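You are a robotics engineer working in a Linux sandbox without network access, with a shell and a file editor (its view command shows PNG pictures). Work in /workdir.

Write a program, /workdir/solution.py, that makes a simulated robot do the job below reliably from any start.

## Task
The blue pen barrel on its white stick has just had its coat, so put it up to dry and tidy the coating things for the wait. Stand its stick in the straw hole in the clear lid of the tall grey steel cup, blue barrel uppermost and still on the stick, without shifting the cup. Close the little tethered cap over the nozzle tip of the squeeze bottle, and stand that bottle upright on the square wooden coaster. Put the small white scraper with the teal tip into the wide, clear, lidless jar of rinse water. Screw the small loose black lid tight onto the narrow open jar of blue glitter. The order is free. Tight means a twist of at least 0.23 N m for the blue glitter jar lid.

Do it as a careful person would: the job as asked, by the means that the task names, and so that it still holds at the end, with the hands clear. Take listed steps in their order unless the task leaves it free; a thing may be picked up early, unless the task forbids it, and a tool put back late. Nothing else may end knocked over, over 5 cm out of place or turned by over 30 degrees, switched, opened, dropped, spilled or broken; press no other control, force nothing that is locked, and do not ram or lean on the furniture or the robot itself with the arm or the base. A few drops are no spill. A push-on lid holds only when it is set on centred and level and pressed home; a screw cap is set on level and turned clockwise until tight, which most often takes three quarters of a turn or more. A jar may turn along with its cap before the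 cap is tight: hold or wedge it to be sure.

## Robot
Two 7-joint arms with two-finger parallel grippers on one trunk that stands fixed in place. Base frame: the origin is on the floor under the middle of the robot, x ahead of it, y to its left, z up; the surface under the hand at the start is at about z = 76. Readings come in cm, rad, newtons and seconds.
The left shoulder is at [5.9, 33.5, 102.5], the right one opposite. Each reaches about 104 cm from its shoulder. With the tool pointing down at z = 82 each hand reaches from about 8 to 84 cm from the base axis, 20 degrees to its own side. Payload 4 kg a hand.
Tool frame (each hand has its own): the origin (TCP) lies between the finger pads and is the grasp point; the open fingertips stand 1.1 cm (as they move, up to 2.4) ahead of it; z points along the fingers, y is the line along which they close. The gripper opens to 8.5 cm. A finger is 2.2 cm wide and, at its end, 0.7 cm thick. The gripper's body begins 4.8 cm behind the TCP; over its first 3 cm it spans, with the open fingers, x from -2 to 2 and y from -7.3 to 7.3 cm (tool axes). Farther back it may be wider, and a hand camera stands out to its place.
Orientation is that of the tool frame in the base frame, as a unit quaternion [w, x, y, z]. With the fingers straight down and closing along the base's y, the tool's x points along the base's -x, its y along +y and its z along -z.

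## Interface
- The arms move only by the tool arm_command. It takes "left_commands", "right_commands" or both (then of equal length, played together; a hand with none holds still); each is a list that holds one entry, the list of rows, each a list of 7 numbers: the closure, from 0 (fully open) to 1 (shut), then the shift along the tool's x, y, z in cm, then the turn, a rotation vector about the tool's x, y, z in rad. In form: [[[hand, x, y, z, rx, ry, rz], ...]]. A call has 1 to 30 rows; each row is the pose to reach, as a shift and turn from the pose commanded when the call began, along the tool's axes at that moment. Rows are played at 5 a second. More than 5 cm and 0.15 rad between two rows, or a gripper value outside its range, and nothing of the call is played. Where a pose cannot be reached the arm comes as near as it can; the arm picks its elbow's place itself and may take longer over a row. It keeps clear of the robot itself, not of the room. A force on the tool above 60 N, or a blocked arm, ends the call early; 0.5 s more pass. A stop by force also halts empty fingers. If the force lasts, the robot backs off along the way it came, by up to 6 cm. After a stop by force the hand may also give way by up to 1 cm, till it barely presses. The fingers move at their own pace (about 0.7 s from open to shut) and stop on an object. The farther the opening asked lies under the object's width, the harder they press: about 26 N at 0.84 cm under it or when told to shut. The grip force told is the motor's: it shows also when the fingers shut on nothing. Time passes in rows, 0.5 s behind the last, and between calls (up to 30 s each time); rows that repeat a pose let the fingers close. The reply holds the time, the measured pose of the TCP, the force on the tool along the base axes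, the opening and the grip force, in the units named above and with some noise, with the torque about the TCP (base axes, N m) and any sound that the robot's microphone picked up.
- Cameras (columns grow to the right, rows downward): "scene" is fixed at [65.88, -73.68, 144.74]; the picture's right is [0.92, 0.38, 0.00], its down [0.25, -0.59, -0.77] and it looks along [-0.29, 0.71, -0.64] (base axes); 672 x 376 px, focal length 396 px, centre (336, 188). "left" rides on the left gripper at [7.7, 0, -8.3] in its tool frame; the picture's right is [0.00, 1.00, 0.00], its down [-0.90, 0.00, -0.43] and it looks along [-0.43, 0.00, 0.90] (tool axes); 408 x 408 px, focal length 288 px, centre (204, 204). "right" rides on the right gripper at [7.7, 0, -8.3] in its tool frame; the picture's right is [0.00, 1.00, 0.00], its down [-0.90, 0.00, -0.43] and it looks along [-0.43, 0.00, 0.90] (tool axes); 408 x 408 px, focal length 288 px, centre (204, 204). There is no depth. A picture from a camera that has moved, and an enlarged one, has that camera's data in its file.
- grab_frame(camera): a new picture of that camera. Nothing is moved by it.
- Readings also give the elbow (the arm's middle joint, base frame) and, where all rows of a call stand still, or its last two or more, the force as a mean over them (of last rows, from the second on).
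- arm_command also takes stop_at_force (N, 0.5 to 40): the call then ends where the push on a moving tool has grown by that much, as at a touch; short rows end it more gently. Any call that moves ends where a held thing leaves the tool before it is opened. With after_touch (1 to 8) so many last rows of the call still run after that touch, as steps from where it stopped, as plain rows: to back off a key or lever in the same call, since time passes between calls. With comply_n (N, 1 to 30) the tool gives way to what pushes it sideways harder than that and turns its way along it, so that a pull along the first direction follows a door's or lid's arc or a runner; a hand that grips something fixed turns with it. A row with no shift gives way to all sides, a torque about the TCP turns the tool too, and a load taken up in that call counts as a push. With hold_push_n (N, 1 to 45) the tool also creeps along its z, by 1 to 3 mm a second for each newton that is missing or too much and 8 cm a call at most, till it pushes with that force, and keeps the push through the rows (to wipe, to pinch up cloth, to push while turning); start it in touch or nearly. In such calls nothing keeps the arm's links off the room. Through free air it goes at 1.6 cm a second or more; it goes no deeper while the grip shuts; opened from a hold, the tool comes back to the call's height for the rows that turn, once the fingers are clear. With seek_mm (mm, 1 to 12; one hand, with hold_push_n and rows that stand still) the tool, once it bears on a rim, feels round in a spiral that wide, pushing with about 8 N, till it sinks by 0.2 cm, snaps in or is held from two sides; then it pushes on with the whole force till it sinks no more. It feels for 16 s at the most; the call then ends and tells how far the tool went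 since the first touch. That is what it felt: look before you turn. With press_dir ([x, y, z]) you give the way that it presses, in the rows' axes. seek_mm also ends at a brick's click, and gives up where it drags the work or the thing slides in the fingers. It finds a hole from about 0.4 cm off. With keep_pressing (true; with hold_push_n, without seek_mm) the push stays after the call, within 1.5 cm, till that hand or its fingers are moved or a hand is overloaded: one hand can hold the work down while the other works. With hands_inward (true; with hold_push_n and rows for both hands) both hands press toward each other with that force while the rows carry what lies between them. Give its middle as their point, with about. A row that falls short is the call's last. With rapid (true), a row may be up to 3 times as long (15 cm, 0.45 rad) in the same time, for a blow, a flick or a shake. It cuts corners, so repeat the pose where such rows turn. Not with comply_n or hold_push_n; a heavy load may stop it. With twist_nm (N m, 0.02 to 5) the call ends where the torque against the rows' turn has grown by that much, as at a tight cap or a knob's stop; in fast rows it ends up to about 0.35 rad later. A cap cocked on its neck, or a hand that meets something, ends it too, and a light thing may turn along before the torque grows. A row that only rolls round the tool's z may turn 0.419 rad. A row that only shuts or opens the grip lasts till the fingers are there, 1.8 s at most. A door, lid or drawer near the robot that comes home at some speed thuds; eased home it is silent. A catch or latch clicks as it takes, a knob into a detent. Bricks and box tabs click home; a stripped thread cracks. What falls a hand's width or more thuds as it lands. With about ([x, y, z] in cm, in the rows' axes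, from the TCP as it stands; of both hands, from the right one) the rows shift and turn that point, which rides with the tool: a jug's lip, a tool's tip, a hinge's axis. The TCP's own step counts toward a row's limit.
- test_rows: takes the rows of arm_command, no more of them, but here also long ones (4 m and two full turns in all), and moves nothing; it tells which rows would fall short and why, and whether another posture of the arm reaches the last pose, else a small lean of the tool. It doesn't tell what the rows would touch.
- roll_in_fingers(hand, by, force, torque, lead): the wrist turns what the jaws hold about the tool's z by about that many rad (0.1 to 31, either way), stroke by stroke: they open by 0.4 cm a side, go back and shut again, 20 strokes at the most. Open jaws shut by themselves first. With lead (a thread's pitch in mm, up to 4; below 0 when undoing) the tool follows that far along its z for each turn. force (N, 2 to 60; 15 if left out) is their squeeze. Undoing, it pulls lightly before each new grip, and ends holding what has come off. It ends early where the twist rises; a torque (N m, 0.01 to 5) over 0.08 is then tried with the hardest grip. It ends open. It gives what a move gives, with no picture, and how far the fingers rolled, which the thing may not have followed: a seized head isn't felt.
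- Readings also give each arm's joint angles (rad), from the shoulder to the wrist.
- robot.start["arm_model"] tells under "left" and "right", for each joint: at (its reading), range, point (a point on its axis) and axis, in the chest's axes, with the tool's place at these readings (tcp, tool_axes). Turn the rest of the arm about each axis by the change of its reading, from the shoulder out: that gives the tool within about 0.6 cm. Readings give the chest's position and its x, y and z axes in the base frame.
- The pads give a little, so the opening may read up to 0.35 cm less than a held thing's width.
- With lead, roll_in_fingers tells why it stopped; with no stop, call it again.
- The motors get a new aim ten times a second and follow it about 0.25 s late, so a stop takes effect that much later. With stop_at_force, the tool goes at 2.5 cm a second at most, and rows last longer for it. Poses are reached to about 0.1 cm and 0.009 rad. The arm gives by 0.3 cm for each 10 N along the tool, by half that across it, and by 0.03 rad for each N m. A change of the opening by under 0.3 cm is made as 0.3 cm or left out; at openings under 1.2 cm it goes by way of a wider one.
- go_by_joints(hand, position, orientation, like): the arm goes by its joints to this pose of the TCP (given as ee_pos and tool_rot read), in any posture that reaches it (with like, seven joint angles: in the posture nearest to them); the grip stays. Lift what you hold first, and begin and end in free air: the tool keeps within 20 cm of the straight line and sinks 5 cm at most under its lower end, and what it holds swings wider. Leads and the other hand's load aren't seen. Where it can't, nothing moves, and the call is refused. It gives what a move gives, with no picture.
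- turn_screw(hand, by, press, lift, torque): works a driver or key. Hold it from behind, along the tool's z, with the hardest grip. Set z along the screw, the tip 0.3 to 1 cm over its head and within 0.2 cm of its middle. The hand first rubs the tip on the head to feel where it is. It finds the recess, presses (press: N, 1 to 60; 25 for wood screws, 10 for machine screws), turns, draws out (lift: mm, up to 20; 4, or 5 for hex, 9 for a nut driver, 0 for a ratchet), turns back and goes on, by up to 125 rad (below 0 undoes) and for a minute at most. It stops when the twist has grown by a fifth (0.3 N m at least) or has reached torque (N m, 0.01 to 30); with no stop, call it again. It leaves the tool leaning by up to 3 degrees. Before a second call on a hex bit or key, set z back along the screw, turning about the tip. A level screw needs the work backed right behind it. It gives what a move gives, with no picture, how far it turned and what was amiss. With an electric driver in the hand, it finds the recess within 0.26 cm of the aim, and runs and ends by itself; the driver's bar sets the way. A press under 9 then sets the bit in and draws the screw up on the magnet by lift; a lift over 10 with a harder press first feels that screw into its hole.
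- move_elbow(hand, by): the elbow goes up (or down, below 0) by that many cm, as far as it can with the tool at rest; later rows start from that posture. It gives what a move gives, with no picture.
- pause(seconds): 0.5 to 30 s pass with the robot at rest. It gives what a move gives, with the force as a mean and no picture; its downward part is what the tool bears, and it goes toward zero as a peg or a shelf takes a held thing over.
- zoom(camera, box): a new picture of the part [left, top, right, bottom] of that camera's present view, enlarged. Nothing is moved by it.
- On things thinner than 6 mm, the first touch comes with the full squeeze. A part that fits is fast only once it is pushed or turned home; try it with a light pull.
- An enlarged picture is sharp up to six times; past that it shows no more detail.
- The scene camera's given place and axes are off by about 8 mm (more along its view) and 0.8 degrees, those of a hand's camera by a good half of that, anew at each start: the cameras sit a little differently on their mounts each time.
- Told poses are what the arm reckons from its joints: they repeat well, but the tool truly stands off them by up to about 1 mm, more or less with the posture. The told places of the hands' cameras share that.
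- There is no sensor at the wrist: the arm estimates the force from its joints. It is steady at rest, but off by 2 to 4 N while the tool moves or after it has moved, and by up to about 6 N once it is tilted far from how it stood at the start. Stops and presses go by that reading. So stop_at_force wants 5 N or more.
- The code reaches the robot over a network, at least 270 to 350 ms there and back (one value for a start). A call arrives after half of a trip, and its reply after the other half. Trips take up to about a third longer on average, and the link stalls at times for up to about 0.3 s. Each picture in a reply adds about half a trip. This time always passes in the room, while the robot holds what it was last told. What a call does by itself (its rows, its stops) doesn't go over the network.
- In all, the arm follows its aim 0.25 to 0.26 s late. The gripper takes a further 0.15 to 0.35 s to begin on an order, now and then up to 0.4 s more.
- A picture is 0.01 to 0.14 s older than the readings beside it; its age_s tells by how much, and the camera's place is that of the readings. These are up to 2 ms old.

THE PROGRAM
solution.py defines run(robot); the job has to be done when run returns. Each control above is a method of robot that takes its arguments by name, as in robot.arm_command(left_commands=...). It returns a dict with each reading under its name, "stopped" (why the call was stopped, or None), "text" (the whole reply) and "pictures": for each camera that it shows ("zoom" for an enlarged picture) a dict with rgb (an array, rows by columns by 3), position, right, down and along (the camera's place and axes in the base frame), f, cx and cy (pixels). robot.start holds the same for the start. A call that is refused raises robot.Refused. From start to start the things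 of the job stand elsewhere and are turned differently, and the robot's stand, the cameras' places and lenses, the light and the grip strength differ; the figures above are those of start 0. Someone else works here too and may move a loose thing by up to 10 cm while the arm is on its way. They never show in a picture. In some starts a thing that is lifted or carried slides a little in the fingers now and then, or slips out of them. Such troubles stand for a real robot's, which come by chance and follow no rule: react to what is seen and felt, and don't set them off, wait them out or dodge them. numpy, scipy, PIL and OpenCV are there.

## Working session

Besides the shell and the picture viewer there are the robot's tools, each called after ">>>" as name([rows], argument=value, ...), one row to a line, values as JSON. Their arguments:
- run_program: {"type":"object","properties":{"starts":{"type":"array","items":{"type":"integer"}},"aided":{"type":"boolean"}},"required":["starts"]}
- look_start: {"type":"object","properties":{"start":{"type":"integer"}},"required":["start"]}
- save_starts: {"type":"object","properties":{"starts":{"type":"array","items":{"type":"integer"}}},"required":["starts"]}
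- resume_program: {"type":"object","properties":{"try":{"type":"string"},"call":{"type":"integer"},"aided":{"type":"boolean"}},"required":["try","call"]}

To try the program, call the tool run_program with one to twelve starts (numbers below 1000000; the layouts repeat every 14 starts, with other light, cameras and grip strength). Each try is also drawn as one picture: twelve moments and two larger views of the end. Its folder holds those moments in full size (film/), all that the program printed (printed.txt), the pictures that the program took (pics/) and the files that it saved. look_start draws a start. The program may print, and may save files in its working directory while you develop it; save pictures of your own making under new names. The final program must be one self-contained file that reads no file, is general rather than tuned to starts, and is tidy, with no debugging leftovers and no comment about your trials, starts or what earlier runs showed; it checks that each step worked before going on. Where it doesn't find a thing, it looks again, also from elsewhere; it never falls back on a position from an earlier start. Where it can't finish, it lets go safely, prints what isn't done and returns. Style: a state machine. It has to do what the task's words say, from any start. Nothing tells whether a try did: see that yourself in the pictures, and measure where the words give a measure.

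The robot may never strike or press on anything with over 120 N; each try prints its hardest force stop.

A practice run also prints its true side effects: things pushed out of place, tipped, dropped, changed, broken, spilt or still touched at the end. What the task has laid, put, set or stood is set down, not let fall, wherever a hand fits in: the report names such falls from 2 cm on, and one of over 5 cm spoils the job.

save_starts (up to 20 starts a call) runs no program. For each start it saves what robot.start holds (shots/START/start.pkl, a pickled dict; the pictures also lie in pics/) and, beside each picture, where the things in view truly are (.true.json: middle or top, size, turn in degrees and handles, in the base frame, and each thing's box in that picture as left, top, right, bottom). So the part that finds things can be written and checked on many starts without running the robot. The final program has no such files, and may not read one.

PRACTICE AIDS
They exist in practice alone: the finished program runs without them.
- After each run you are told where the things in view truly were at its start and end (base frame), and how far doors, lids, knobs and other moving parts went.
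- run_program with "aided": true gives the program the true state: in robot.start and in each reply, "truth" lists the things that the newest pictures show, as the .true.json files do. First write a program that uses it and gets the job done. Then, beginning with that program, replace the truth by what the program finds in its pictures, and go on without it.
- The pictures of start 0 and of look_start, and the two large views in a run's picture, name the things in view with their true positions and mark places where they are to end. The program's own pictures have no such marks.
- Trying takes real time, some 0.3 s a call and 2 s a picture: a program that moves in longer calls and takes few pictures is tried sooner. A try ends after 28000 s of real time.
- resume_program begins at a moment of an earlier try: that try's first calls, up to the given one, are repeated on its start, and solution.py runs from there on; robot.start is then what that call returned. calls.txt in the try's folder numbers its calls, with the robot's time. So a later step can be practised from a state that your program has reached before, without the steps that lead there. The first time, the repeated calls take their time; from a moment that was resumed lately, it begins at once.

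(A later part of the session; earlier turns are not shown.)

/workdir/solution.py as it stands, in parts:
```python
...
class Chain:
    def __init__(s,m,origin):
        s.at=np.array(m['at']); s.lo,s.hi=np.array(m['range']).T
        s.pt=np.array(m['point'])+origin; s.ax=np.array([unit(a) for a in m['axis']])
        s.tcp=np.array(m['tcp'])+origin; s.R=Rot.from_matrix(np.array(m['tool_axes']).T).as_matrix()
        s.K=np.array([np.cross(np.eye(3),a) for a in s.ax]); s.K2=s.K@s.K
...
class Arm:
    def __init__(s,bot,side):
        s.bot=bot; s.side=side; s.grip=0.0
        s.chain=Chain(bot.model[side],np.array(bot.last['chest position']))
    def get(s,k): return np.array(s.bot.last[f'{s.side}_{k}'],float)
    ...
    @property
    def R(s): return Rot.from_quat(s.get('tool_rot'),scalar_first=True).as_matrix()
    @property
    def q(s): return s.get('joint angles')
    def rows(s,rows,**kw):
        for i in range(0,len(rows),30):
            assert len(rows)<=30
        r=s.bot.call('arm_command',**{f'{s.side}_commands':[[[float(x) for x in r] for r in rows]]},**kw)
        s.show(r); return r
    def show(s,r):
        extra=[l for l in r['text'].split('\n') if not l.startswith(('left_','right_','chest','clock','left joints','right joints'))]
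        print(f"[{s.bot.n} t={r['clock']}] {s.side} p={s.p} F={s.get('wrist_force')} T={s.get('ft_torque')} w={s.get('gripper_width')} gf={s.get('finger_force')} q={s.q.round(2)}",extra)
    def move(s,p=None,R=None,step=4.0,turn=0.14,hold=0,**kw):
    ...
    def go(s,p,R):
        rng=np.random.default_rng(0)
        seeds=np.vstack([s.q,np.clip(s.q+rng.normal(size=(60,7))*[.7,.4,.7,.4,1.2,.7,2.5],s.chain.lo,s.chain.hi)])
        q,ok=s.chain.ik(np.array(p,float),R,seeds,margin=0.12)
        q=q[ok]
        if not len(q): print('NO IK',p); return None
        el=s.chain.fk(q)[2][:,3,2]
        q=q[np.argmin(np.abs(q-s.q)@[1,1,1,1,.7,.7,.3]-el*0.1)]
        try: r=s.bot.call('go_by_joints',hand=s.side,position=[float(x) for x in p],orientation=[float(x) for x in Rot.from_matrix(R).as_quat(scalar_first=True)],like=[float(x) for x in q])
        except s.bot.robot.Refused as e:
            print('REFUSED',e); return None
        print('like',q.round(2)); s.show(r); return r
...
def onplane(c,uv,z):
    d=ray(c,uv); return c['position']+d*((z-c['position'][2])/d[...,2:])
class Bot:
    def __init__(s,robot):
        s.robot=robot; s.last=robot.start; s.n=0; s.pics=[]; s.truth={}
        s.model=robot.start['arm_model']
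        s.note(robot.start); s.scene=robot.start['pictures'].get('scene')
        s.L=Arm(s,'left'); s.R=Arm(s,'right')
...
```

View /workdir/view/a.png

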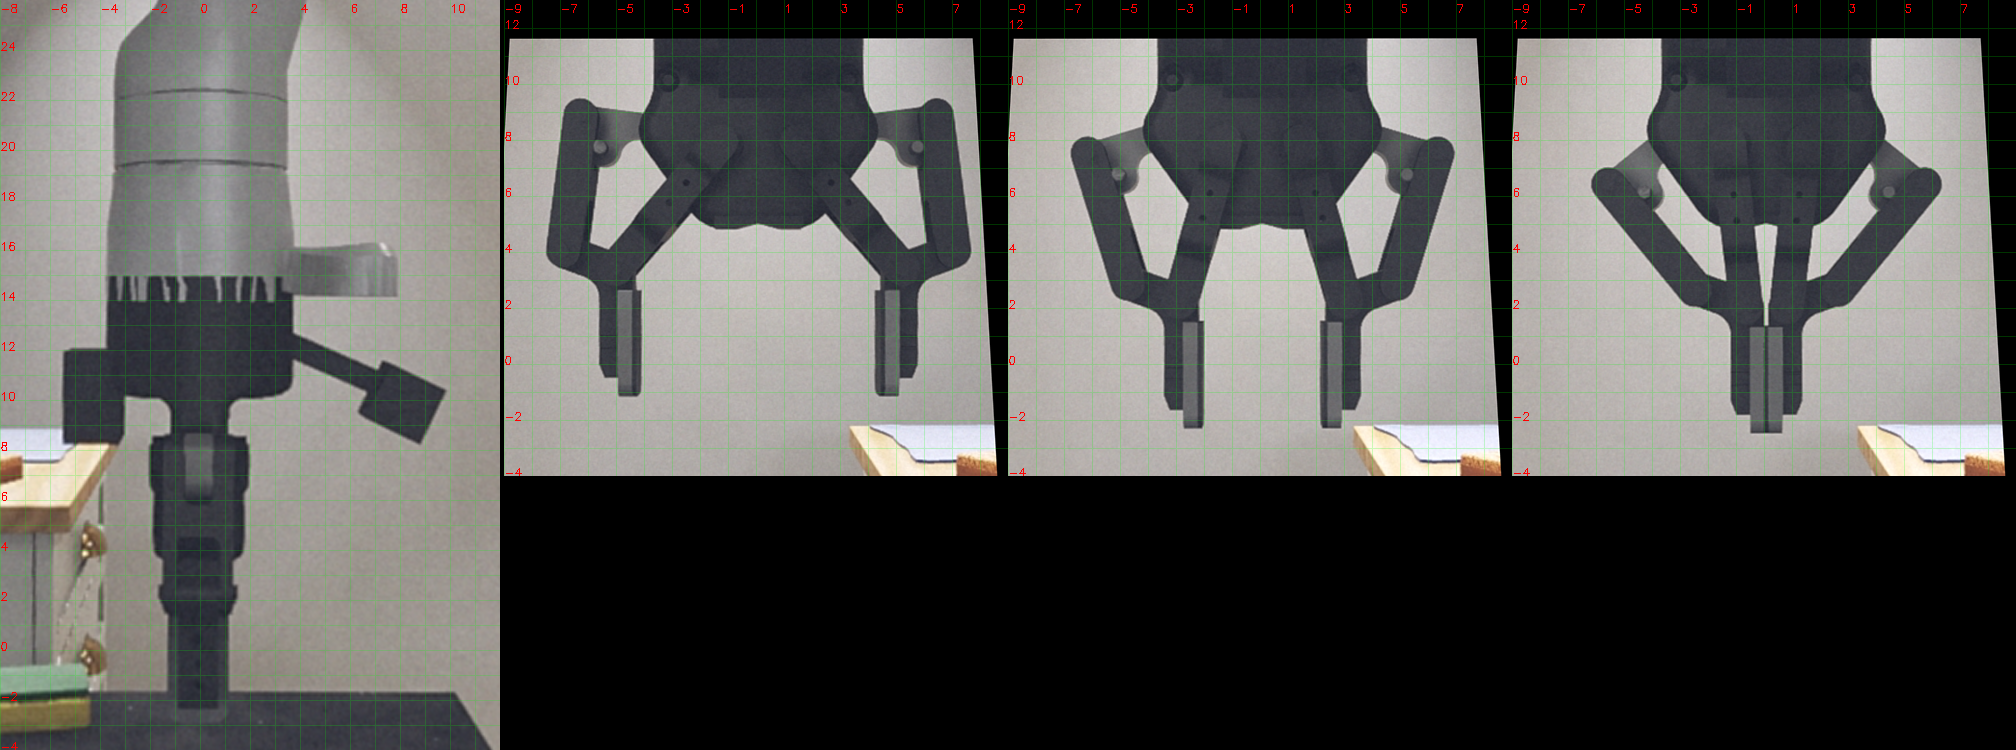

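```bash
cd /workdir && mkdir -p src && cat > src/a_base.py <<'EOF'
"""Put a coated pen barrel up to dry and tidy the coating things.

Lengths are in cm, angles in rad, places in the base frame. The job is the state machine `Job` at the end.
"""
from dataclasses import dataclass

import cv2
import numpy as np
from scipy import ndimage
from scipy.optimize import least_squares, minimize
from scipy.spatial import cKDTree
from scipy.spatial.transform import Rotation

DEG = np.pi / 180
UP = np.array([0.0, 0.0, 1.0])

# The bench. Beyond its front strip stand things that are none of the job's; the arms pass over them.
TABLE = 76.0
BENCH = (16.0, 88.0, -48.0, 66.0)
CLUTTER_FROM_X = 48.0
CLUTTER_TOP = TABLE + 14.5
BACK_LIMIT_X = 83.5

# The hand.
FULL_OPEN = 8.5
PAD_HALF_WIDTH = 1.1
WRIST_BACK = 31.0
CAMERA_PLACE = np.array([7.7, 0.0, -8.33])
CAMERA_TILT = 0.4458
CAMERA_F = 287.8
CAMERA_SIZE = 408


class Trouble(Exception):
    """A step did not work out."""


# ---------------------------------------------------------------- geometry

def unit(v):
    v = np.asarray(v, float)
    return v / (np.linalg.norm(v, axis=-1, keepdims=True) + 1e-12)


def heading(angle):
    angle = np.asarray(angle, float)
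    return np.stack([np.cos(angle), np.sin(angle), np.zeros_like(angle)], -1)


def bearing(v):
    return float(np.arctan2(v[1], v[0]))


def wrap(angle):
    return (angle + np.pi) % (2 * np.pi) - np.pi


def at_height(place, z):
    return np.array([place[0], place[1], z], float)


def apart(a, b):
    """Level distance between two places."""
    return float(np.hypot(a[0] - b[0], a[1] - b[1]))


def turn(axis, angle):
    return Rotation.from_rotvec(unit(axis) * angle).as_matrix()


def turn_between(a, b):
    """The shortest turn that takes direction a to direction b."""
    return turn(np.cross(a, b), np.arccos(np.clip(unit(a) @ unit(b), -1, 1)))


def tool_frame(azimuth, pitch, flipped=False):
    """Fingers toward `azimuth` and `pitch` below level, jaws level, camera above (below if flipped)."""
    ahead = heading(azimuth)
    z = ahead * np.cos(pitch) - UP * np.sin(pitch)
    x = (ahead * np.sin(pitch) + UP * np.cos(pitch)) * (-1 if flipped else 1)
    return np.column_stack([x, np.cross(z, x), z])


def fingertip_reach(width):
    """How far the fingertips stand ahead of the TCP at this opening."""
    return np.sqrt(5.7 ** 2 - (width / 2 - 0.55) ** 2) - 3.28


def hand_balls(width):
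    """The hand as balls (x, y, z, radius) in the tool frame; the first four are the fingers."""
    tip, half = fingertip_reach(width), width / 2
    knuckle, crank = np.array([0, half + 2.1, tip - 5.2, 1.4]), np.array([0, 5.0 + 0.1 * width, -6.3 - 0.27 * width, 1.3])
    paired = [(0, half + 0.6, tip - 1.0, 1.0), (0, half + 0.6, tip - 2.9, 1.1), knuckle, crank, (knuckle + crank) / 2,
              (0, half / 2 + 1.0, -6.0, 1.9), (0, 1.9, -8.0, 2.4), (5.8, 3.0, -15.2, 2.0)]
    single = [(0, 0, -12.5, 4.2), (0, 0, -16.5, 3.9), (0, 0, -21, 3.9), (0, 0, -26, 4.6), (0, 0, -WRIST_BACK, 5.4),
              (-3.8, 0, -10.2, 2.6), (8.0, 0, -10.0, 2.1), (5.8, 0, -15.2, 2.0)]
    return np.array([np.multiply(ball, (1, side, 1, 1)) for ball in paired for side in (1, -1)] + single)


def rod_balls(a, b, radius):
    count = int(np.linalg.norm(b - a) / 2.5) + 2
    return np.column_stack([np.linspace(a, b, count), np.full(count, radius)])


EOF
cat > src/b_arm.py <<'EOF'
# ---------------------------------------------------------------- arms

class Chain:
    """Kinematics of one arm, for many postures at a time."""

    def __init__(self, model, chest):
        self.zero = np.array(model["at"])
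        self.low, self.high = np.array(model["range"]).T
        self.points = np.vstack([model["point"], model["tcp"]]) + chest
        self.axes = unit(model["axis"])
        self.tool = Rotation.from_matrix(np.array(model["tool_axes"]).T).as_matrix()
        self.skew = np.array([np.cross(np.eye(3), axis) for axis in self.axes])
        span = np.array([1.9, 1.5, 1.5, np.pi, 2.6, np.pi, 0.0])
        seeds = np.random.default_rng(0).uniform(np.maximum(self.low, -span), np.minimum(self.high, span), (60000, 7))
        _, frames, joints, _ = self.forward(seeds)
        useful = (joints[:, 5, 0] > 0) & (joints[:, 5, 2] > TABLE) & (joints[:, 3, 2] > joints[:, 5, 2] - 10)
        self.seeds, self.seed_frames = seeds[useful], frames[useful]
        self.seed_index = cKDTree(np.hstack([joints[useful, 5], 20 * frames[useful, :, 2]]))

    def forward(self, postures):
        """TCP places, tool frames, joint places and joint axes."""
        change = np.atleast_2d(postures) - self.zero
        count = len(change)
        sin, cos = np.sin(change)[..., None, None], np.cos(change)[..., None, None]
        joints, axes = np.empty((count, 7, 3)), np.empty((count, 7, 3))
        frame, place = np.broadcast_to(np.eye(3), (count, 3, 3)), self.points[0]
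        for j, skew in enumerate(self.skew):
            joints[:, j], axes[:, j] = place, frame @ self.axes[j]
            frame = frame @ (np.eye(3) + sin[:, j] * skew + (1 - cos[:, j]) * (skew @ skew))
            place = place + frame @ (self.points[j + 1] - self.points[j])
        return place, frame @ self.tool, joints, axes

    def solve(self, places, frames, postures, rounds=25):
        """Postures near the given ones that reach the poses, and which of them do."""
        postures = np.array(np.atleast_2d(postures), float)
        for left in range(rounds, -1, -1):
            place, frame, joints, axes = self.forward(postures)
            twist = Rotation.from_matrix(frames @ frame.transpose(0, 2, 1)).as_rotvec()
            error = np.hstack([(places - place) / 30, twist])
            if not left or np.abs(error).max() < 2e-4:
                return postures, np.linalg.norm(error, axis=1) < 2e-3
            effect = np.concatenate([np.cross(axes, place[:, None] - joints) / 30, axes], 2)
            normal = effect.transpose(0, 2, 1) @ effect + 2e-3 * np.eye(6)
            step = (effect @ np.linalg.solve(normal, error[..., None]))[..., 0]
            step *= np.minimum(1, 0.4 / (np.abs(step).max(1, keepdims=True) + 1e-9))
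            postures = np.clip(postures + step, self.low + 0.04, self.high - 0.04)

    def guesses(self, places, frames, count):
        """`count` rough elbow-up postures for each pose."""
        keys = np.hstack([places - WRIST_BACK * frames[:, :, 2], 20 * frames[:, :, 2]])
        nearest = self.seed_index.query(keys, count)[1].ravel()
        postures, have = self.seeds[nearest], self.seed_frames[nearest]
        wanted = np.repeat(frames[:, :, 0], count, 0)
        roll = np.arctan2((wanted * have[:, :, 1]).sum(1), (wanted * have[:, :, 0]).sum(1))
        postures[:, 6] = roll * np.sign(self.axes[6] @ self.tool[:, 2])
        return postures

    def slack(self, postures):
        """How far the tightest joint is from its end; a stretched elbow counts as an end."""
        room = np.minimum(postures - self.low, self.high - postures)
        return np.minimum(room.min(-1), (postures[..., 3] - 0.2) / 2)


@dataclass
class Plan:
    """The chosen one of several options: its poses, a posture for each, and its cost."""
    arm: "Arm"
    index: int
    poses: list
    postures: np.ndarray
    cost: float


class Arm:
    """One arm with its hand: readings, collision-checked planning and moves."""

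    def __init__(self, rig, side):
        self.rig, self.side = rig, side
        self.sign = 1 if side == "left" else -1
        self.chain = Chain(rig.robot.start["arm_model"][side], np.array(rig.readings["chest position"]))
        self.closure = 0.0
        self.load = np.zeros((0, 4))
        self.other = None

    def reading(self, name):
        return np.array(self.rig.readings[f"{self.side}_{name}"], float)

    @property
    def place(self):
        return self.reading("ee_pos")

    @property
    def frame(self):
        return Rotation.from_quat(np.roll(self.reading("tool_rot"), -1)).as_matrix()

    @property
    def posture(self):
        return self.reading("joint angles")

    @property
    def width(self):
        return float(self.reading("gripper_width"))

    @property
    def shoulder(self):
        return self.chain.points[1]

    def to_tool(self, places):
        return (np.asarray(places) - self.place) @ self.frame

    def to_base(self, places):
        return np.asarray(places) @ self.frame.T + self.place

    # Planning

    def balls(self, postures, width=None, load=None):
        """Middles and radii of the balls of hand, load and links, and how far behind the TCP each is."""
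        place, frame, joints, _ = self.chain.forward(postures)
        load = self.load if load is None else load
        hand = hand_balls(np.clip(self.width if width is None else width, 0, FULL_OPEN))
        carried = np.vstack([hand, load])
        upper = np.linspace(joints[:, 1], joints[:, 3], 7, axis=1)
        fore = np.linspace(joints[:, 3], joints[:, 5], 6, axis=1)[:, 1:-1]
        middles = np.concatenate([place[:, None] + carried[:, :3] @ frame.transpose(0, 2, 1), upper, fore], 1)
        radii = np.concatenate([carried[:, 3], np.full(7, 6.5), np.full(4, 5.2)])
        behind = np.concatenate([-hand[:, 2], np.zeros(len(load)), np.full(11, np.inf)])
        behind[:4] = 0
        return middles, radii, behind

    def clearance(self, postures, width=None, load=None, touching=(), other=None):
        """Least free distance in each posture. Fingers and load may meet the bench and the things in `touching`."""
        middles, radii, behind = self.balls(postures, width, load)
        x, y, z = np.moveaxis(middles, -1, 0)
        gap = np.where(behind > 0, np.minimum(z - TABLE + 0.5, BACK_LIMIT_X - x), np.inf)
        gap = np.minimum(gap, np.where(behind > 19, np.maximum(z - CLUTTER_TOP, CLUTTER_FROM_X - x), np.inf))
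        for name, (cx, cy, radius, top) in self.rig.obstacles(self).items():
            out, over = np.hypot(x - cx, y - cy) - radius, z - top
            distance = np.where((out > 0) & (over > 0), np.hypot(out, over), np.maximum(out, over))
            if name in touching:
                distance = np.where(behind > 0, distance + 1.0, np.inf)
            gap = np.minimum(gap, distance)
        others, their_radii, _ = self.other.balls(self.other.posture) if other is None else other
        for middle, radius in zip(others.reshape(-1, 3), np.tile(their_radii, len(others))):
            gap = np.minimum(gap, np.sqrt((x - middle[0]) ** 2 + (y - middle[1]) ** 2 + (z - middle[2]) ** 2) - radius)
        return (gap - radii).min(1)

    def rate(self, options, costs=0.0, margin=1.0, start=None, tries=5, **scene):
        """Cost and postures of each option, a list of poses to be passed in straight lines; inf where it can't be."""
        places = np.array([[pose[0] for pose in option] for option in options])
        frames = np.array([[pose[1] for pose in option] for option in options])
        owner = np.repeat(np.arange(len(options)), tries)
        track = self.chain.guesses(places[:, 0], frames[:, 0], tries)[:, None]
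        room = np.full(len(owner), np.inf)
        best_cost, best_track = np.full(len(options), np.inf), np.zeros((*places.shape[:2], 7))
        for k in range(places.shape[1]):
            postures, good = self.chain.solve(places[owner, k], frames[owner, k], track[:, -1])
            good &= self.chain.slack(postures) > 0.08
            if k:
                good &= np.abs(postures - track[:, -1]).max(1) < 1.7
            if good.any():
                room[good] = np.minimum(room[good], self.clearance(postures[good], **scene))
            good &= room > margin
            if not good.any():
                return best_cost, best_track
            owner, room, track = owner[good], room[good], np.concatenate([track, postures[:, None]], 1)[good]
        track = track[:, 1:]
        start = self.posture if start is None else start
        cost = (np.broadcast_to(costs, len(options))[owner] + 0.5 * np.maximum(0, 3.5 - room)
                + 8 * np.maximum(0, 0.35 - self.chain.slack(track).min(1))
                + 3 * np.maximum(0, 0.35 - np.abs(track[..., 5]).min(1))
                + 0.3 * np.abs(track[:, 0, 2]) + 0.25 * np.abs(track[:, 0] - start).max(1))
        for i in np.argsort(-cost):
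            best_cost[owner[i]], best_track[owner[i]] = cost[i], track[i]
        return best_cost, best_track

    def choose(self, options, costs=0.0, **rules):
        """The plan for the cheapest option, or None."""
        cost, tracks = self.rate(options, costs, **rules)
        best = int(np.argmin(cost))
        return Plan(self, best, options[best], tracks[best], cost[best]) if np.isfinite(cost[best]) else None

    def leg_is_clear(self, a, b, need_a, need_b):
        """Whether the joint-wise straight way is free; near its ends it need be no freer than they are."""
        postures = np.linspace(a, b, int(np.abs(b - a).max() / 0.04) + 3)
        place = self.chain.forward(postures)[0]
        from_a, from_b = (np.linalg.norm(place - end, axis=1) for end in (place[0], place[-1]))
        need = np.minimum(3.0, np.minimum(need_a + 0.15 * from_a, need_b + 0.15 * from_b))
        return bool((self.flying_room(postures) > need).all())

    def flying_room(self, postures):
        middles, radii, _ = self.balls(postures)
        return np.minimum(self.clearance(postures), (middles[..., 2] - radii).min(1) - TABLE - 1.5)

    def route(self, goal):
        """Postures that lead clear of everything to the goal."""
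        start = self.posture
        need_start, need_goal = np.minimum(3.0, self.flying_room(np.array([start, goal])) - 0.4)
        if self.leg_is_clear(start, goal, need_start, need_goal):
            return [goal]
        rng = np.random.default_rng(1)
        share = rng.uniform(0, 1, (600, 1))
        vias = start + share * (goal - start) + rng.normal(size=(600, 7)) * rng.uniform(0.05, 0.6, (600, 1))
        vias = np.clip(vias, self.chain.low + 0.15, self.chain.high - 0.15)
        vias = vias[self.flying_room(vias) > 4]
        vias = vias[np.argsort(np.linalg.norm(vias - start, axis=1) + np.linalg.norm(vias - goal, axis=1))][:150]
        outward, inward = [], []
        for via in vias:
            leaves, arrives = self.leg_is_clear(start, via, need_start, 3), self.leg_is_clear(via, goal, 3, need_goal)
            if leaves and arrives:
                return [via, goal]
            outward += [via] * leaves
            inward += [via] * arrives
        for first in outward[:12]:
            for second in inward[:12]:
                if self.leg_is_clear(first, second, 3, 3):
                    return [first, second, goal]
        raise Trouble(f"no clear way for the {self.side} arm")

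    # Moving

    def fly(self, goal):
        """Go through free air to a posture."""
        for posture in self.route(goal):
            self.fly_leg(posture)

    def fly_leg(self, goal, splits=3):
        start = self.posture
        if np.abs(goal - start).max() < 0.004:
            return
        places, frames, _, _ = self.chain.forward(np.linspace(start, goal, 15))
        bulge = np.linalg.norm(places - np.linspace(places[0], places[-1], 15), axis=1).max()
        sag = min(places[0, 2], places[-1, 2]) - places[:, 2].min()
        if not splits or (bulge < 15 and sag < 3.5):
            try:
                reply = self.rig.call("go_by_joints", hand=self.side, position=places[-1].tolist(), like=goal.tolist(),
                                      orientation=np.roll(Rotation.from_matrix(frames[-1]).as_quat(), 1).tolist())
                if reply["stopped"]:
                    raise Trouble(f"the {self.side} arm was stopped: {reply['stopped']}")
                return
            except self.rig.robot.Refused as refusal:
                if not splits:
                    raise Trouble(f"the {self.side} arm would not go: {refusal}") from refusal
        self.fly_leg((start + goal) / 2, splits - 1)
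        self.fly_leg(goal, splits - 1)

    def play(self, rows, **options):
        rows = [[float(value) for value in row] for row in rows]
        return self.rig.call("arm_command", **{f"{self.side}_commands": [rows]}, **options)

    def follow(self, poses, step=3.0, swing=0.12, rest=0, **options):
        """Pass through the poses in straight lines; returns the last reply."""
        path, (place, frame) = [], (self.place, self.frame)
        for next_place, next_frame in poses:
            twist = Rotation.from_matrix(next_frame @ frame.T).as_rotvec()
            count = int(max(1, np.ceil(np.linalg.norm(next_place - place) / step), np.ceil(np.linalg.norm(twist) / swing)))
            path += [(place + (next_place - place) * share, Rotation.from_rotvec(twist * share).as_matrix() @ frame)
                     for share in np.arange(1, count + 1) / count]
            place, frame = path[-1]
        path += path[-1:] * rest
        origin, axes = self.place, self.frame
        for first in range(0, len(path), 30):
            part = path[first:first + 30]
            reply = self.play([[self.closure, *((p - origin) @ axes), *Rotation.from_matrix(axes.T @ f).as_rotvec()]
                               for p, f in part], **options)
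            if reply["stopped"]:
                break
            origin, axes = part[-1]
        return reply

    def move(self, place, frame=None, **options):
        """A straight move through free air."""
        reply = self.follow([(place, self.frame if frame is None else frame)], **options)
        if reply["stopped"] or np.linalg.norm(self.place - place) > 1.0:
            raise Trouble(f"the {self.side} hand fell short: {reply['stopped'] or 'out of reach'}")

    def shift(self, by, **options):
        self.move(self.place + by, **options)

    def feel(self, by, force, step=0.25):
        """Move slowly until a touch; returns why it stopped, if it did."""
        return self.follow([(self.place + by, self.frame)], step=step, stop_at_force=force)["stopped"]

    def jaws(self, width, rows=1):
        """Set the opening, by degrees if there are several rows."""
        closures = np.linspace(1 - self.width / FULL_OPEN, 1 - width / FULL_OPEN, rows + 1)[1:].clip(0, 1)
        self.closure = closures[-1]
        self.play([[closure, 0, 0, 0, 0, 0, 0] for closure in closures])

    def drop_load(self):
        self.load = np.zeros((0, 4))

    def park(self):
        """Wait high up at the arm's own side."""
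        spot = np.array([30.0, 50.0 * self.sign, TABLE + 36])
        if np.linalg.norm(self.place - spot) > 3:
            plan = self.choose([[(spot, tool_frame(azimuth, pitch * DEG))]
                                for azimuth in np.arange(0, 360, 30) * DEG for pitch in (90, 70)])
            if plan is None:
                raise Trouble(f"the {self.side} arm cannot park")
            self.fly(plan.postures[0])


EOF
cat > src/c_cam.py <<'EOF'
# ---------------------------------------------------------------- cameras

class Picture:
    """A picture with its camera's pose, corrected by the camera's mounting error (a shift and a turn)."""

    def __init__(self, data, camera, mount, robot_balls):
        self.data, self.camera, self.robot_balls = data, camera, robot_balls
        self.rgb = np.ascontiguousarray(data["rgb"], np.uint8)
        self.grey = cv2.cvtColor(self.rgb, cv2.COLOR_RGB2GRAY).astype(np.float32)
        self.f, self.centre = data["f"], np.array([data["cx"], data["cy"]]) - 0.5
        self.remount(mount)

    def remount(self, mount):
        told = np.column_stack([self.data["right"], self.data["down"], self.data["along"]])
        self.place = np.array(self.data["position"]) + told @ mount[:3]
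        self.axes = told @ Rotation.from_rotvec(mount[3:6]).as_matrix()
        self.cache = {}

    def project(self, places):
        local = (np.asarray(places) - self.place) @ self.axes
        return self.centre + self.f * local[..., :2] / np.maximum(local[..., 2:], 1e-3)

    def rays(self, pixels):
        flat = (np.asarray(pixels) - self.centre) / self.f
        return flat @ self.axes[:, :2].T + self.axes[:, 2]

    def on_level(self, pixels, z):
        rays = self.rays(pixels)
        return self.place + rays * (z - self.place[2]) / np.minimum(rays[..., 2:], -1e-3)

    def scale(self, place):
        """Pixels to the cm at a place."""
        return self.f / max(1.0, (np.asarray(place) - self.place) @ self.axes[:, 2])

    def sample(self, layer, pixels, outside=0.0):
        pixels = np.clip(pixels, -1e4, 1e4).astype(np.float32)
        grid = pixels.reshape(-1, pixels.shape[-2] if pixels.ndim > 1 else 1, 2)
        values = np.concatenate([cv2.remap(layer, grid[i:i + 30000], None, cv2.INTER_LINEAR, borderValue=[outside] * 4)
                                 for i in range(0, len(grid), 30000)])
        return values.reshape(pixels.shape[:-1] + layer.shape[2:])

    @property
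    def free(self):
        """1 where the robot does not hide the room, else 0."""
        if "free" not in self.cache:
            rows, columns = self.grey.shape
            rays = unit(self.rays(np.stack(np.meshgrid(np.arange(1, columns, 3), np.arange(1, rows, 3)), -1)))
            offsets = self.robot_balls[:, :3] - self.place
            distance, radii = np.linalg.norm(offsets, axis=1), self.robot_balls[:, 3] + 0.3
            outside = distance > radii + 1.5
            hidden = (rays @ offsets[outside].T > np.sqrt(distance[outside] ** 2 - radii[outside] ** 2)).any(-1)
            self.cache["free"] = cv2.resize((~hidden).astype(np.float32), (columns, rows))
        return self.cache["free"]

    def sees(self, places):
        return self.sample(self.free, self.project(places)) > 0.9

    def specks(self):
        """Pixels of small, lone, bright dots on a dark ground."""
        if "specks" not in self.cache:
            ground = cv2.medianBlur(self.grey.astype(np.uint8), 9)
            lift = cv2.GaussianBlur(self.grey - ground, (0, 0), 0.9)
            fence = np.pad(np.zeros((7, 7), np.uint8), 2, constant_values=1)
            peaks = ((lift == cv2.dilate(lift, np.ones((5, 5)))) & (lift > max(2, 9 * np.median(np.abs(lift))))
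                     & (lift > 2 * cv2.dilate(np.abs(lift), fence)) & (ground < 140) & (self.free > 0.5))
            v, u = np.add(np.nonzero(peaks[5:-5, 5:-5]), 5)

            def vertex(before, after):
                return 0.5 * (before - after) / (before + after - 2 * lift[v, u] - 1e-6)
            self.cache["specks"] = np.column_stack([u + vertex(lift[v, u - 1], lift[v, u + 1]),
                                                    v + vertex(lift[v - 1, u], lift[v + 1, u])])
        return self.cache["specks"]


def fit_mount(pictures):
    """The mounting error that makes the specks on the bench coincide in all pictures, and the count of pairs."""
    specks = [picture.specks() for picture in pictures]

    def on_bench(guess):
        for picture in pictures:
            picture.remount(guess)
        return [picture.on_level(dots, TABLE + guess[6])[:, :2] for picture, dots in zip(pictures, specks)]

    def misfit(guess):
        spots = on_bench(guess)
        prior = guess / (1, 1, 1, 0.02, 0.02, 0.02, 0.3)
        return np.concatenate([(spots[i][a] - spots[j][b]).ravel() / 0.04 for i, j, a, b in pairs] + [prior])

    mount, pairs = np.zeros(7), []
    for search, agree in ((3.5, 0.35), (0.6, 0.25), (0.2, 0.2)):
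        spots, pairs = on_bench(mount), []
        for i in range(len(pictures)):
            for j in range(i):
                offsets = spots[i][:, None] - spots[j][None]
                a, b = np.nonzero(np.linalg.norm(offsets, axis=2) < search)
                votes = np.linalg.norm(offsets[a, b][:, None] - offsets[a, b][None], axis=2) < agree
                if len(a) and votes.sum(1).max() >= 6 + len(a) / 50:
                    winners = votes[votes.sum(1).argmax()]
                    pairs.append((i, j, a[winners], b[winners]))
        mount = least_squares(misfit, mount, loss="soft_l1").x
    on_bench(mount)
    return mount, sum(len(pair[2]) for pair in pairs)


def view_pose(target, azimuth, dip, distance, flipped=False):
    """The tool pose whose camera sees the target clear of the fingers, along `azimuth` and `dip` below level."""
    lead = CAMERA_TILT - 0.2
    frame = tool_frame(azimuth, dip + (lead if flipped else -lead), flipped)
    sight = frame @ [-np.sin(lead), 0, np.cos(lead)]
    return np.asarray(target) - distance * sight - frame @ CAMERA_PLACE, frame


class Rig:
    """The robot: its latest readings, its arms and cameras, and the upright things that it must keep clear of."""

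    def __init__(self, robot):
        self.robot, self.readings = robot, robot.start
        self.left, self.right = self.arms = Arm(self, "left"), Arm(self, "right")
        self.left.other, self.right.other = self.right, self.left
        self.mounts = {camera: np.zeros(6) for camera in ("left", "right", "scene")}
        self.standing = {}
        self.first = {camera: self.picture(data, camera) for camera, data in robot.start["pictures"].items()}

    def call(self, control, **arguments):
        reply = getattr(self.robot, control)(**arguments)
        if "left_ee_pos" in reply:
            self.readings = reply
        return reply

    def obstacles(self, arm):
        """Upright cylinders (x, y, radius, top) by name."""
        x, y, z = arm.other.shoulder
        return {**self.standing, "trunk": (0.0, 0.0, 3.0, np.inf), "other arm's foot": (x, y, 5.0, z)}

    def picture(self, data, camera):
        balls = [arm.balls(arm.posture, load=np.zeros((0, 4))) for arm in self.arms]
        return Picture(data, camera, self.mounts[camera], np.vstack([np.column_stack([b[0][0], b[1]]) for b in balls]))

    def grab(self, camera):
        return self.picture(self.call("grab_frame", camera=camera)["pictures"][camera], camera)

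    def zoom(self, arm, target, radius):
        """An enlarged picture of what lies within `radius` of the target, by a hand's camera."""
        mount = self.mounts[arm.side]
        sin, cos = np.sin(CAMERA_TILT), np.cos(CAMERA_TILT)
        local = (arm.to_tool(target) - CAMERA_PLACE) @ [[0, -cos, -sin], [1, 0, 0], [0, -sin, cos]] - mount[:3]
        local = local @ Rotation.from_rotvec(mount[3:6]).as_matrix()
        scale = CAMERA_F / max(local[2], 1.0)
        half = int(np.clip(radius * scale, CAMERA_SIZE / 12, CAMERA_SIZE / 2))
        if half > 0.45 * CAMERA_SIZE:
            return self.grab(arm.side)
        u, v = (int(value) for value in np.clip(CAMERA_SIZE / 2 + scale * local[:2], half, CAMERA_SIZE - half))
        reply = self.call("zoom", camera=arm.side, box=[u - half, v - half, u + half, v + half])
        return self.picture(reply["pictures"]["zoom"], arm.side)

    def plan_view(self, arm, target, azimuth, dip, distance, leeway=40 * DEG):
        """A plan that brings the arm's camera as near as it can to the wished view."""
        views = [(swing, tip, farther) for swing in np.linspace(-leeway, leeway, 9)
                 for tip in np.array([0, -10, 10, -20, 20]) * DEG for farther in (0, 6)]
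        return arm.choose([[view_pose(target, azimuth + swing, dip + tip, distance + farther)] for swing, tip, farther in views],
                          [0.7 * abs(swing) / leeway + 4 * abs(tip) + 0.1 * farther for swing, tip, farther in views], margin=3.0)

    def view(self, arm, target, azimuth, dip, distance, **leeway):
        plan = self.plan_view(arm, target, azimuth, dip, distance, **leeway)
        if plan is None:
            raise Trouble(f"the {arm.side} camera cannot be brought to look there")
        arm.fly(plan.postures[0])


EOF
cat > dev/trace.py <<'EOF'
# ---- development tracing (not part of the final program)
import pickle, time
np.set_printoptions(precision=2, suppress=True, linewidth=220)
TRUTH={}; PICS=[]; NCALL=[0]; TAG=['']
_call=Rig.call
def _traced(self, control, **kw):
    NCALL[0]+=1
    try: r=_call(self, control, **kw)
    except self.robot.Refused as e:
        print(f'[{NCALL[0]}] {control} REFUSED',e); raise
    for t in r.get('truth',[]): TRUTH[t['name']]=dict(t,n=NCALL[0])
    if 'left_ee_pos' in r:
        sides=[kw['hand']] if 'hand' in kw else [s for s in ('left','right') if f'{s}_commands' in kw] or ['left','right']
        extra=[l for l in r['text'].split('\n') if not l.startswith(('left_','right_','chest','clock','left joints','right joints'))]
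        opts={k:v for k,v in kw.items() if k not in('left_commands','right_commands','hand','position','orientation','like')}
        for s in sides:
            a=getattr(self,s)
            print(f"[{NCALL[0]} t={r['clock']}] {control[:3]} {s[0]} p={a.place} F={a.reading('wrist_force')} T={a.reading('ft_torque')} w={a.width} gf={a.reading('finger_force')} q={a.posture}"
                  +(f" dq={np.abs(a.posture-kw['like']).max():.2f}" if 'like' in kw else ''),opts or '',extra or '')
    return r
Rig.call=_traced
_pic=Rig.picture
def _kept(self,data,camera):
    p=_pic(self,data,camera); p.n=NCALL[0]; p.tag=TAG[0]; p.truth=dict(TRUTH)
    p.hands={a.side:(a.place,a.frame,a.width) for a in self.arms}
    PICS.append(p); return p
Rig.picture=_kept
def dump(rig):
    out=[dict(data={k:(v if k!='rgb' else cv2.imencode('.png',np.ascontiguousarray(v,np.uint8))[1]) for k,v in p.data.items()},camera=p.camera,balls=p.robot_balls,n=p.n,tag=p.tag,truth=p.truth,hands=p.hands) for p in PICS]
    pickle.dump(dict(pics=out,mounts=rig.mounts,truth=TRUTH),open('dump.pkl','wb'))
def truth_start(robot):
    for t in robot.start.get('truth',[]): TRUTH[t['name']]=dict(t,n=0)
def T(name,key='centre'): return np.array(TRUTH[name][key],float)
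def truth_obstacles(rig):
    rig.standing={'cup':(*(T('clear cup lid')[:2]-[0,.4]),5.2,94.0),'bottle':(*T('squeeze bottle')[:2],3.3,96.3),
                  'water jar':(*T('rinse water jar')[:2],3.6,85.0),'glitter jar':(*T('blue glitter jar')[:2],2.3,84.0)}
EOF
cat > dev/e3.py <<'EOF'
def run(robot):
    truth_start(robot); t0=time.time()
    rig=Rig(robot)
    try:
        rig.standing={'unseen':(50,0,200,97.0)}
        rig.right.park()
        for arm in rig.arms:
            s=arm.sign
            pics=[rig.first[arm.side]]
            for x,y,az,dip in [(40,-6,-75,50),(66,3,-25,62),(36,10,-45,85),(36,42,10,85)]:
                rig.view(arm,(x,y*s,TABLE),az*s*DEG,dip*DEG,48); TAG[0]='survey'; pics.append(rig.grab(arm.side))
            m,n=fit_mount(pics); rig.mounts[arm.side]=m[:6]; print('MOUNT',arm.side,m*[1,1,1,57.3,57.3,57.3,1],n)
            arm.park()
        rig.grab('scene')
        truth_obstacles(rig)
        b=T('squeeze bottle'); arm=rig.left if b[1]>0 else rig.right
        az=bearing(b-arm.shoulder); TAG[0]='cap'
        for da,dip in ((0,75),(-30*arm.sign,40),(25*arm.sign,45)):
            rig.view(arm,at_height(b,94),az+da*DEG,dip*DEG,23,leeway=15*DEG); rig.zoom(arm,at_height(b,94),4.5)
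    finally:
        dump(rig); print('real',time.time()-t0,'cpu',time.process_time())
EOF
cat src/[abc]_*.py dev/trace.py dev/e3.py > solution.py; python3 - <<'EOF'
import sys; sys.path[:0]=['dev']
from util import *; from lib0 import onplane
p=load('shots/0/pics/000_scene.png')
print(onplane(p,[523/2.5,400/2.5],74),onplane(p,[735/2.5,292/2.5],74),onplane(p,[402/2.5,625/2.5],74))
EOF
```

```text
[-7.14  1.94 74.  ] [ 4.74 35.05 74.  ] [  4.26 -32.2   74.  ]
```

>>> run_program(starts=[0,1,2], aided=true)

```text
start 0: the program crashed; ended at 0 s after 0 calls; force stops 0; side effects: none; picture: runs/005_start0/film.png
truly, at the start (base frame, cm): bottle tip cap middle [60.4, -3.1, 94.4], turned to 72.0 degrees (shut 0.0, open 100.0); squeeze bottle middle [59.0, -5.4, 84.2], turned -107.0 degrees; wooden coaster middle [70.9, 13.1, 76.5], turned 70.0 degrees; silicone scraper middle [24.2, -12.6, 76.5], turned 53.0 degrees; rinse water jar middle [29.5, 31.0, 80.5], turned -160.0 degrees; blue glitter jar middle [37.7, 14.6, 79.7], turned 123.0 degrees; pen stick middle [55.0, -28.2, 76.7], turned 127.0 degrees; drying cup straw hole top [43.0, -10.0, 83.9], turned -90.0 degrees; clear cup lid middle [43.0, -9.6, 93.2], turned -90.0 degrees; crumpled paper scrap middle [40.2, -8.9, 89.0], turned -51.0 degrees; crumpled paper scrap middle [41.8, -13.0, 88.6], turned -119.0 degrees; crumpled paper scrap middle [41.8, -7.4, 89.1], turned 116.0 degrees; crumpled paper scrap middle [44.3, -12.9, 88.7], turned -26.0 degrees; crumpled paper scrap middle [44.3, -7.1, 88.7], turned -142.0 degrees; crumpled paper scrap middle [43.1, -13.2, 87.3], turned 100.0 degrees; crumpled paper scrap middle [42.8, -6.8, 87.6], turned 100.0 degrees
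truly, at the end (base frame, cm): bottle tip cap middle [60.4, -3.1, 94.4], turned to 72.0 degrees (shut 0.0, open 100.0); squeeze bottle middle [59.0, -5.4, 84.2], turned -107.0 degrees; wooden coaster middle [70.9, 13.1, 76.5], turned 70.0 degrees; silicone scraper middle [24.2, -12.6, 76.5], turned 53.0 degrees; rinse water jar middle [29.5, 31.0, 80.5], turned -160.0 degrees; blue glitter jar middle [37.7, 14.6, 79.7], turned 123.0 degrees; pen stick middle [55.0, -28.2, 76.7], turned 127.0 degrees; drying cup straw hole top [43.0, -10.0, 83.9], turned -90.0 degrees; clear cup lid middle [43.0, -9.6, 93.2], turned -90.0 degrees; crumpled paper scrap middle [40.2, -8.9, 89.0], turned -51.0 degrees; crumpled paper scrap middle [41.8, -13.0, 88.6], turned -119.0 degrees; crumpled paper scrap middle [41.8, -7.4, 89.1], turned 116.0 degrees; crumpled paper scrap middle [44.3, -12.9, 88.7], turned -26.0 degrees; crumpled paper scrap middle [44.3, -7.1, 88.7], turned -142.0 degrees; crumpled paper scrap middle [43.1, -13.2, 87.3], turned 100.0 degrees; crumpled paper scrap middle [42.8, -6.8, 87.6], turned 100.0 degrees
truly, parts that move: bottle tip cap turns from 0 (shut) to 100 (open) degrees: 72 at the start, 72 to 72 on the way, 72 at the end
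real 0.35871076583862305 cpu 1.064246572
Traceback (most recent call last):
  File "solution.py", line 617, in run
    rig.right.park()
    ~~~~~~~~~~~~~~^^
  File "solution.py", line 403, in park
    raise Trouble(f"the {self.side} arm cannot park")
<run_path>.Trouble: the right arm cannot park

start 1: the program crashed; ended at 0 s after 0 calls; force stops 0; side effects: none; picture: runs/005_start1/film.png
truly, at the start (base frame, cm): bottle tip cap middle [60.6, -9.3, 94.4], turned to 72.0 degrees (shut 0.0, open 100.0); squeeze bottle middle [58.4, -7.7, 84.2], turned 158.0 degrees; wooden coaster middle [60.3, 11.5, 76.5], turned -13.0 degrees; silicone scraper middle [27.7, 15.1, 76.5], turned -177.0 degrees; rinse water jar middle [32.9, 29.1, 80.5], turned 158.0 degrees; blue glitter jar middle [41.8, 31.4, 79.7], turned -148.0 degrees; pen stick middle [55.0, -28.2, 76.7], turned 127.0 degrees; tumbler middle [57.0, -56.9, 85.8], turned -83.0 degrees; left turner arm middle [55.2, -42.0, 85.8], turned to 0.0 degrees (shut 0.0, open 360.0); right turner arm middle [64.9, -55.9, 85.8], turned to -0.0 degrees (shut 0.0, open 360.0); blue glitter jar lid middle [44.0, 20.0, 76.6], turned -90.0 degrees; clear cup lid middle [43.0, -9.6, 93.2], turned -90.0 degrees; tile coaster middle [54.5, 28.5, 76.4], turned -86.0 degrees; nozzle cap middle [58.4, -7.7, 93.5], turned 158.0 degrees; crumpled paper scrap middle [39.9, -11.0, 89.0], turned -7.0 degrees
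truly, at the end (base frame, cm): bottle tip cap middle [60.6, -9.3, 94.4], turned to 72.0 degrees (shut 0.0, open 100.0); squeeze bottle middle [58.4, -7.7, 84.2], turned 158.0 degrees; wooden coaster middle [60.3, 11.5, 76.5], turned -13.0 degrees; silicone scraper middle [27.7, 15.1, 76.5], turned -177.0 degrees; rinse water jar middle [32.9, 29.1, 80.5], turned 158.0 degrees; blue glitter jar middle [41.8, 31.4, 79.7], turned -148.0 degrees; pen stick middle [55.0, -28.2, 76.7], turned 127.0 degrees; tumbler middle [57.0, -56.9, 85.8], turned -83.0 degrees; left turner arm middle [55.2, -42.0, 85.8], turned to 0.0 degrees (shut 0.0, open 360.0); right turner arm middle [64.9, -55.9, 85.8], turned to -0.0 degrees (shut 0.0, open 360.0); blue glitter jar lid middle [44.0, 20.0, 76.6], turned -90.0 degrees; clear cup lid middle [43.0, -9.6, 93.2], turned -90.0 degrees; tile coaster middle [54.5, 28.5, 76.4], turned -86.0 degrees; nozzle cap middle [58.4, -7.7, 93.5], turned 158.0 degrees; crumpled paper scrap middle [39.9, -11.0, 89.0], turned -7.0 degrees
truly, parts that move: bottle tip cap turns from 0 (shut) to 100 (open) degrees: 72 at the start, 72 to 72 on the way, 72 at the end; left turner arm turns from 0 (shut) to 360 (open) degrees: 0 at the start, 0 to 0 on the way, 0 at the end; right turner arm turns from 0 (shut) to 360 (open) degrees: -0 at the start, -0 to -0 on the way, -0 at the end
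real 0.44096875190734863 cpu 0.878575152
Traceback (most recent call last):
  File "solution.py", line 617, in run
    rig.right.park()
    ~~~~~~~~~~~~~~^^
  File "solution.py", line 403, in park
    raise Trouble(f"the {self.side} arm cannot park")
<run_path>.Trouble: the right arm cannot park

start 2: the program crashed; ended at 0 s after 0 calls; force stops 0; side effects: none; picture: runs/005_start2/film.png
truly, at the start (base frame, cm): bottle tip cap middle [63.8, -0.1, 94.4], turned to 72.0 degrees (shut 0.0, open 100.0); squeeze bottle middle [65.3, -2.4, 84.2], turned -43.0 degrees; wooden coaster middle [69.4, 16.0, 76.5], turned 76.0 degrees; silicone scraper middle [34.5, -8.3, 76.5], turned 80.0 degrees; rinse water jar middle [29.3, 41.1, 80.5], turned 136.0 degrees; blue glitter jar middle [46.1, 10.9, 79.7], turned 143.0 degrees; pen stick middle [60.0, -23.2, 76.7], turned 127.0 degrees; drying cup straw hole top [48.0, -5.0, 83.9], turned -90.0 degrees; clear cup lid middle [48.0, -4.6, 93.2], turned -90.0 degrees; crumpled paper scrap middle [44.9, -6.0, 89.0], turned -7.0 degrees; crumpled paper scrap middle [46.8, -8.0, 88.6], turned -119.0 degrees; crumpled paper scrap middle [49.3, -7.9, 88.7], turned -26.0 degrees; crumpled paper scrap middle [45.2, -3.9, 89.0], turned -51.0 degrees; crumpled paper scrap middle [45.6, -7.0, 87.6], turned -124.0 degrees; crumpled paper scrap middle [48.1, -8.2, 87.3], turned 100.0 degrees; crumpled paper scrap middle [46.8, -2.4, 89.1], turned 116.0 degrees
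truly, at the end (base frame, cm): bottle tip cap middle [63.8, -0.1, 94.4], turned to 72.0 degrees (shut 0.0, open 100.0); squeeze bottle middle [65.3, -2.4, 84.2], turned -43.0 degrees; wooden coaster middle [69.4, 16.0, 76.5], turned 76.0 degrees; silicone scraper middle [34.5, -8.3, 76.5], turned 80.0 degrees; rinse water jar middle [29.3, 41.1, 80.5], turned 136.0 degrees; blue glitter jar middle [46.1, 10.9, 79.7], turned 143.0 degrees; pen stick middle [60.0, -23.2, 76.7], turned 127.0 degrees; drying cup straw hole top [48.0, -5.0, 83.9], turned -90.0 degrees; clear cup lid middle [48.0, -4.6, 93.2], turned -90.0 degrees; crumpled paper scrap middle [44.9, -6.0, 89.0], turned -7.0 degrees; crumpled paper scrap middle [46.8, -8.0, 88.6], turned -119.0 degrees; crumpled paper scrap middle [49.3, -7.9, 88.7], turned -26.0 degrees; crumpled paper scrap middle [45.2, -3.9, 89.0], turned -51.0 degrees; crumpled paper scrap middle [45.6, -7.0, 87.6], turned -124.0 degrees; crumpled paper scrap middle [48.1, -8.2, 87.3], turned 100.0 degrees; crumpled paper scrap middle [46.8, -2.4, 89.1], turned 116.0 degrees
truly, parts that move: bottle tip cap turns from 0 (shut) to 100 (open) degrees: 72 at the start, 72 to 72 on the way, 72 at the end
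real 0.4791266918182373 cpu 1.212654625
Traceback (most recent call last):
  File "solution.py", line 617, in run
    rig.right.park()
    ~~~~~~~~~~~~~~^^
  File "solution.py", line 403, in park
    raise Trouble(f"the {self.side} arm cannot park")
<run_path>.Trouble: the right arm cannot park
```

```bash
cd /workdir; ls runs runs/005*; grep -h -E "MOUNT|real|REFUS" runs/00[567]*/printed.txt
```

```text
runs:
002_start0
003_start0
004_start0
005_start0
005_start1
005_start2

runs/005_start0:
dump.pkl
film
film.png
pics
printed.txt
solution.py

runs/005_start1:
dump.pkl
film
film.png
pics
printed.txt
solution.py

runs/005_start2:
dump.pkl
film
film.png
pics
printed.txt
solution.py
real 0.35871076583862305 cpu 1.064246572
real 0.44096875190734863 cpu 0.878575152
real 0.4791266918182373 cpu 1.212654625
```

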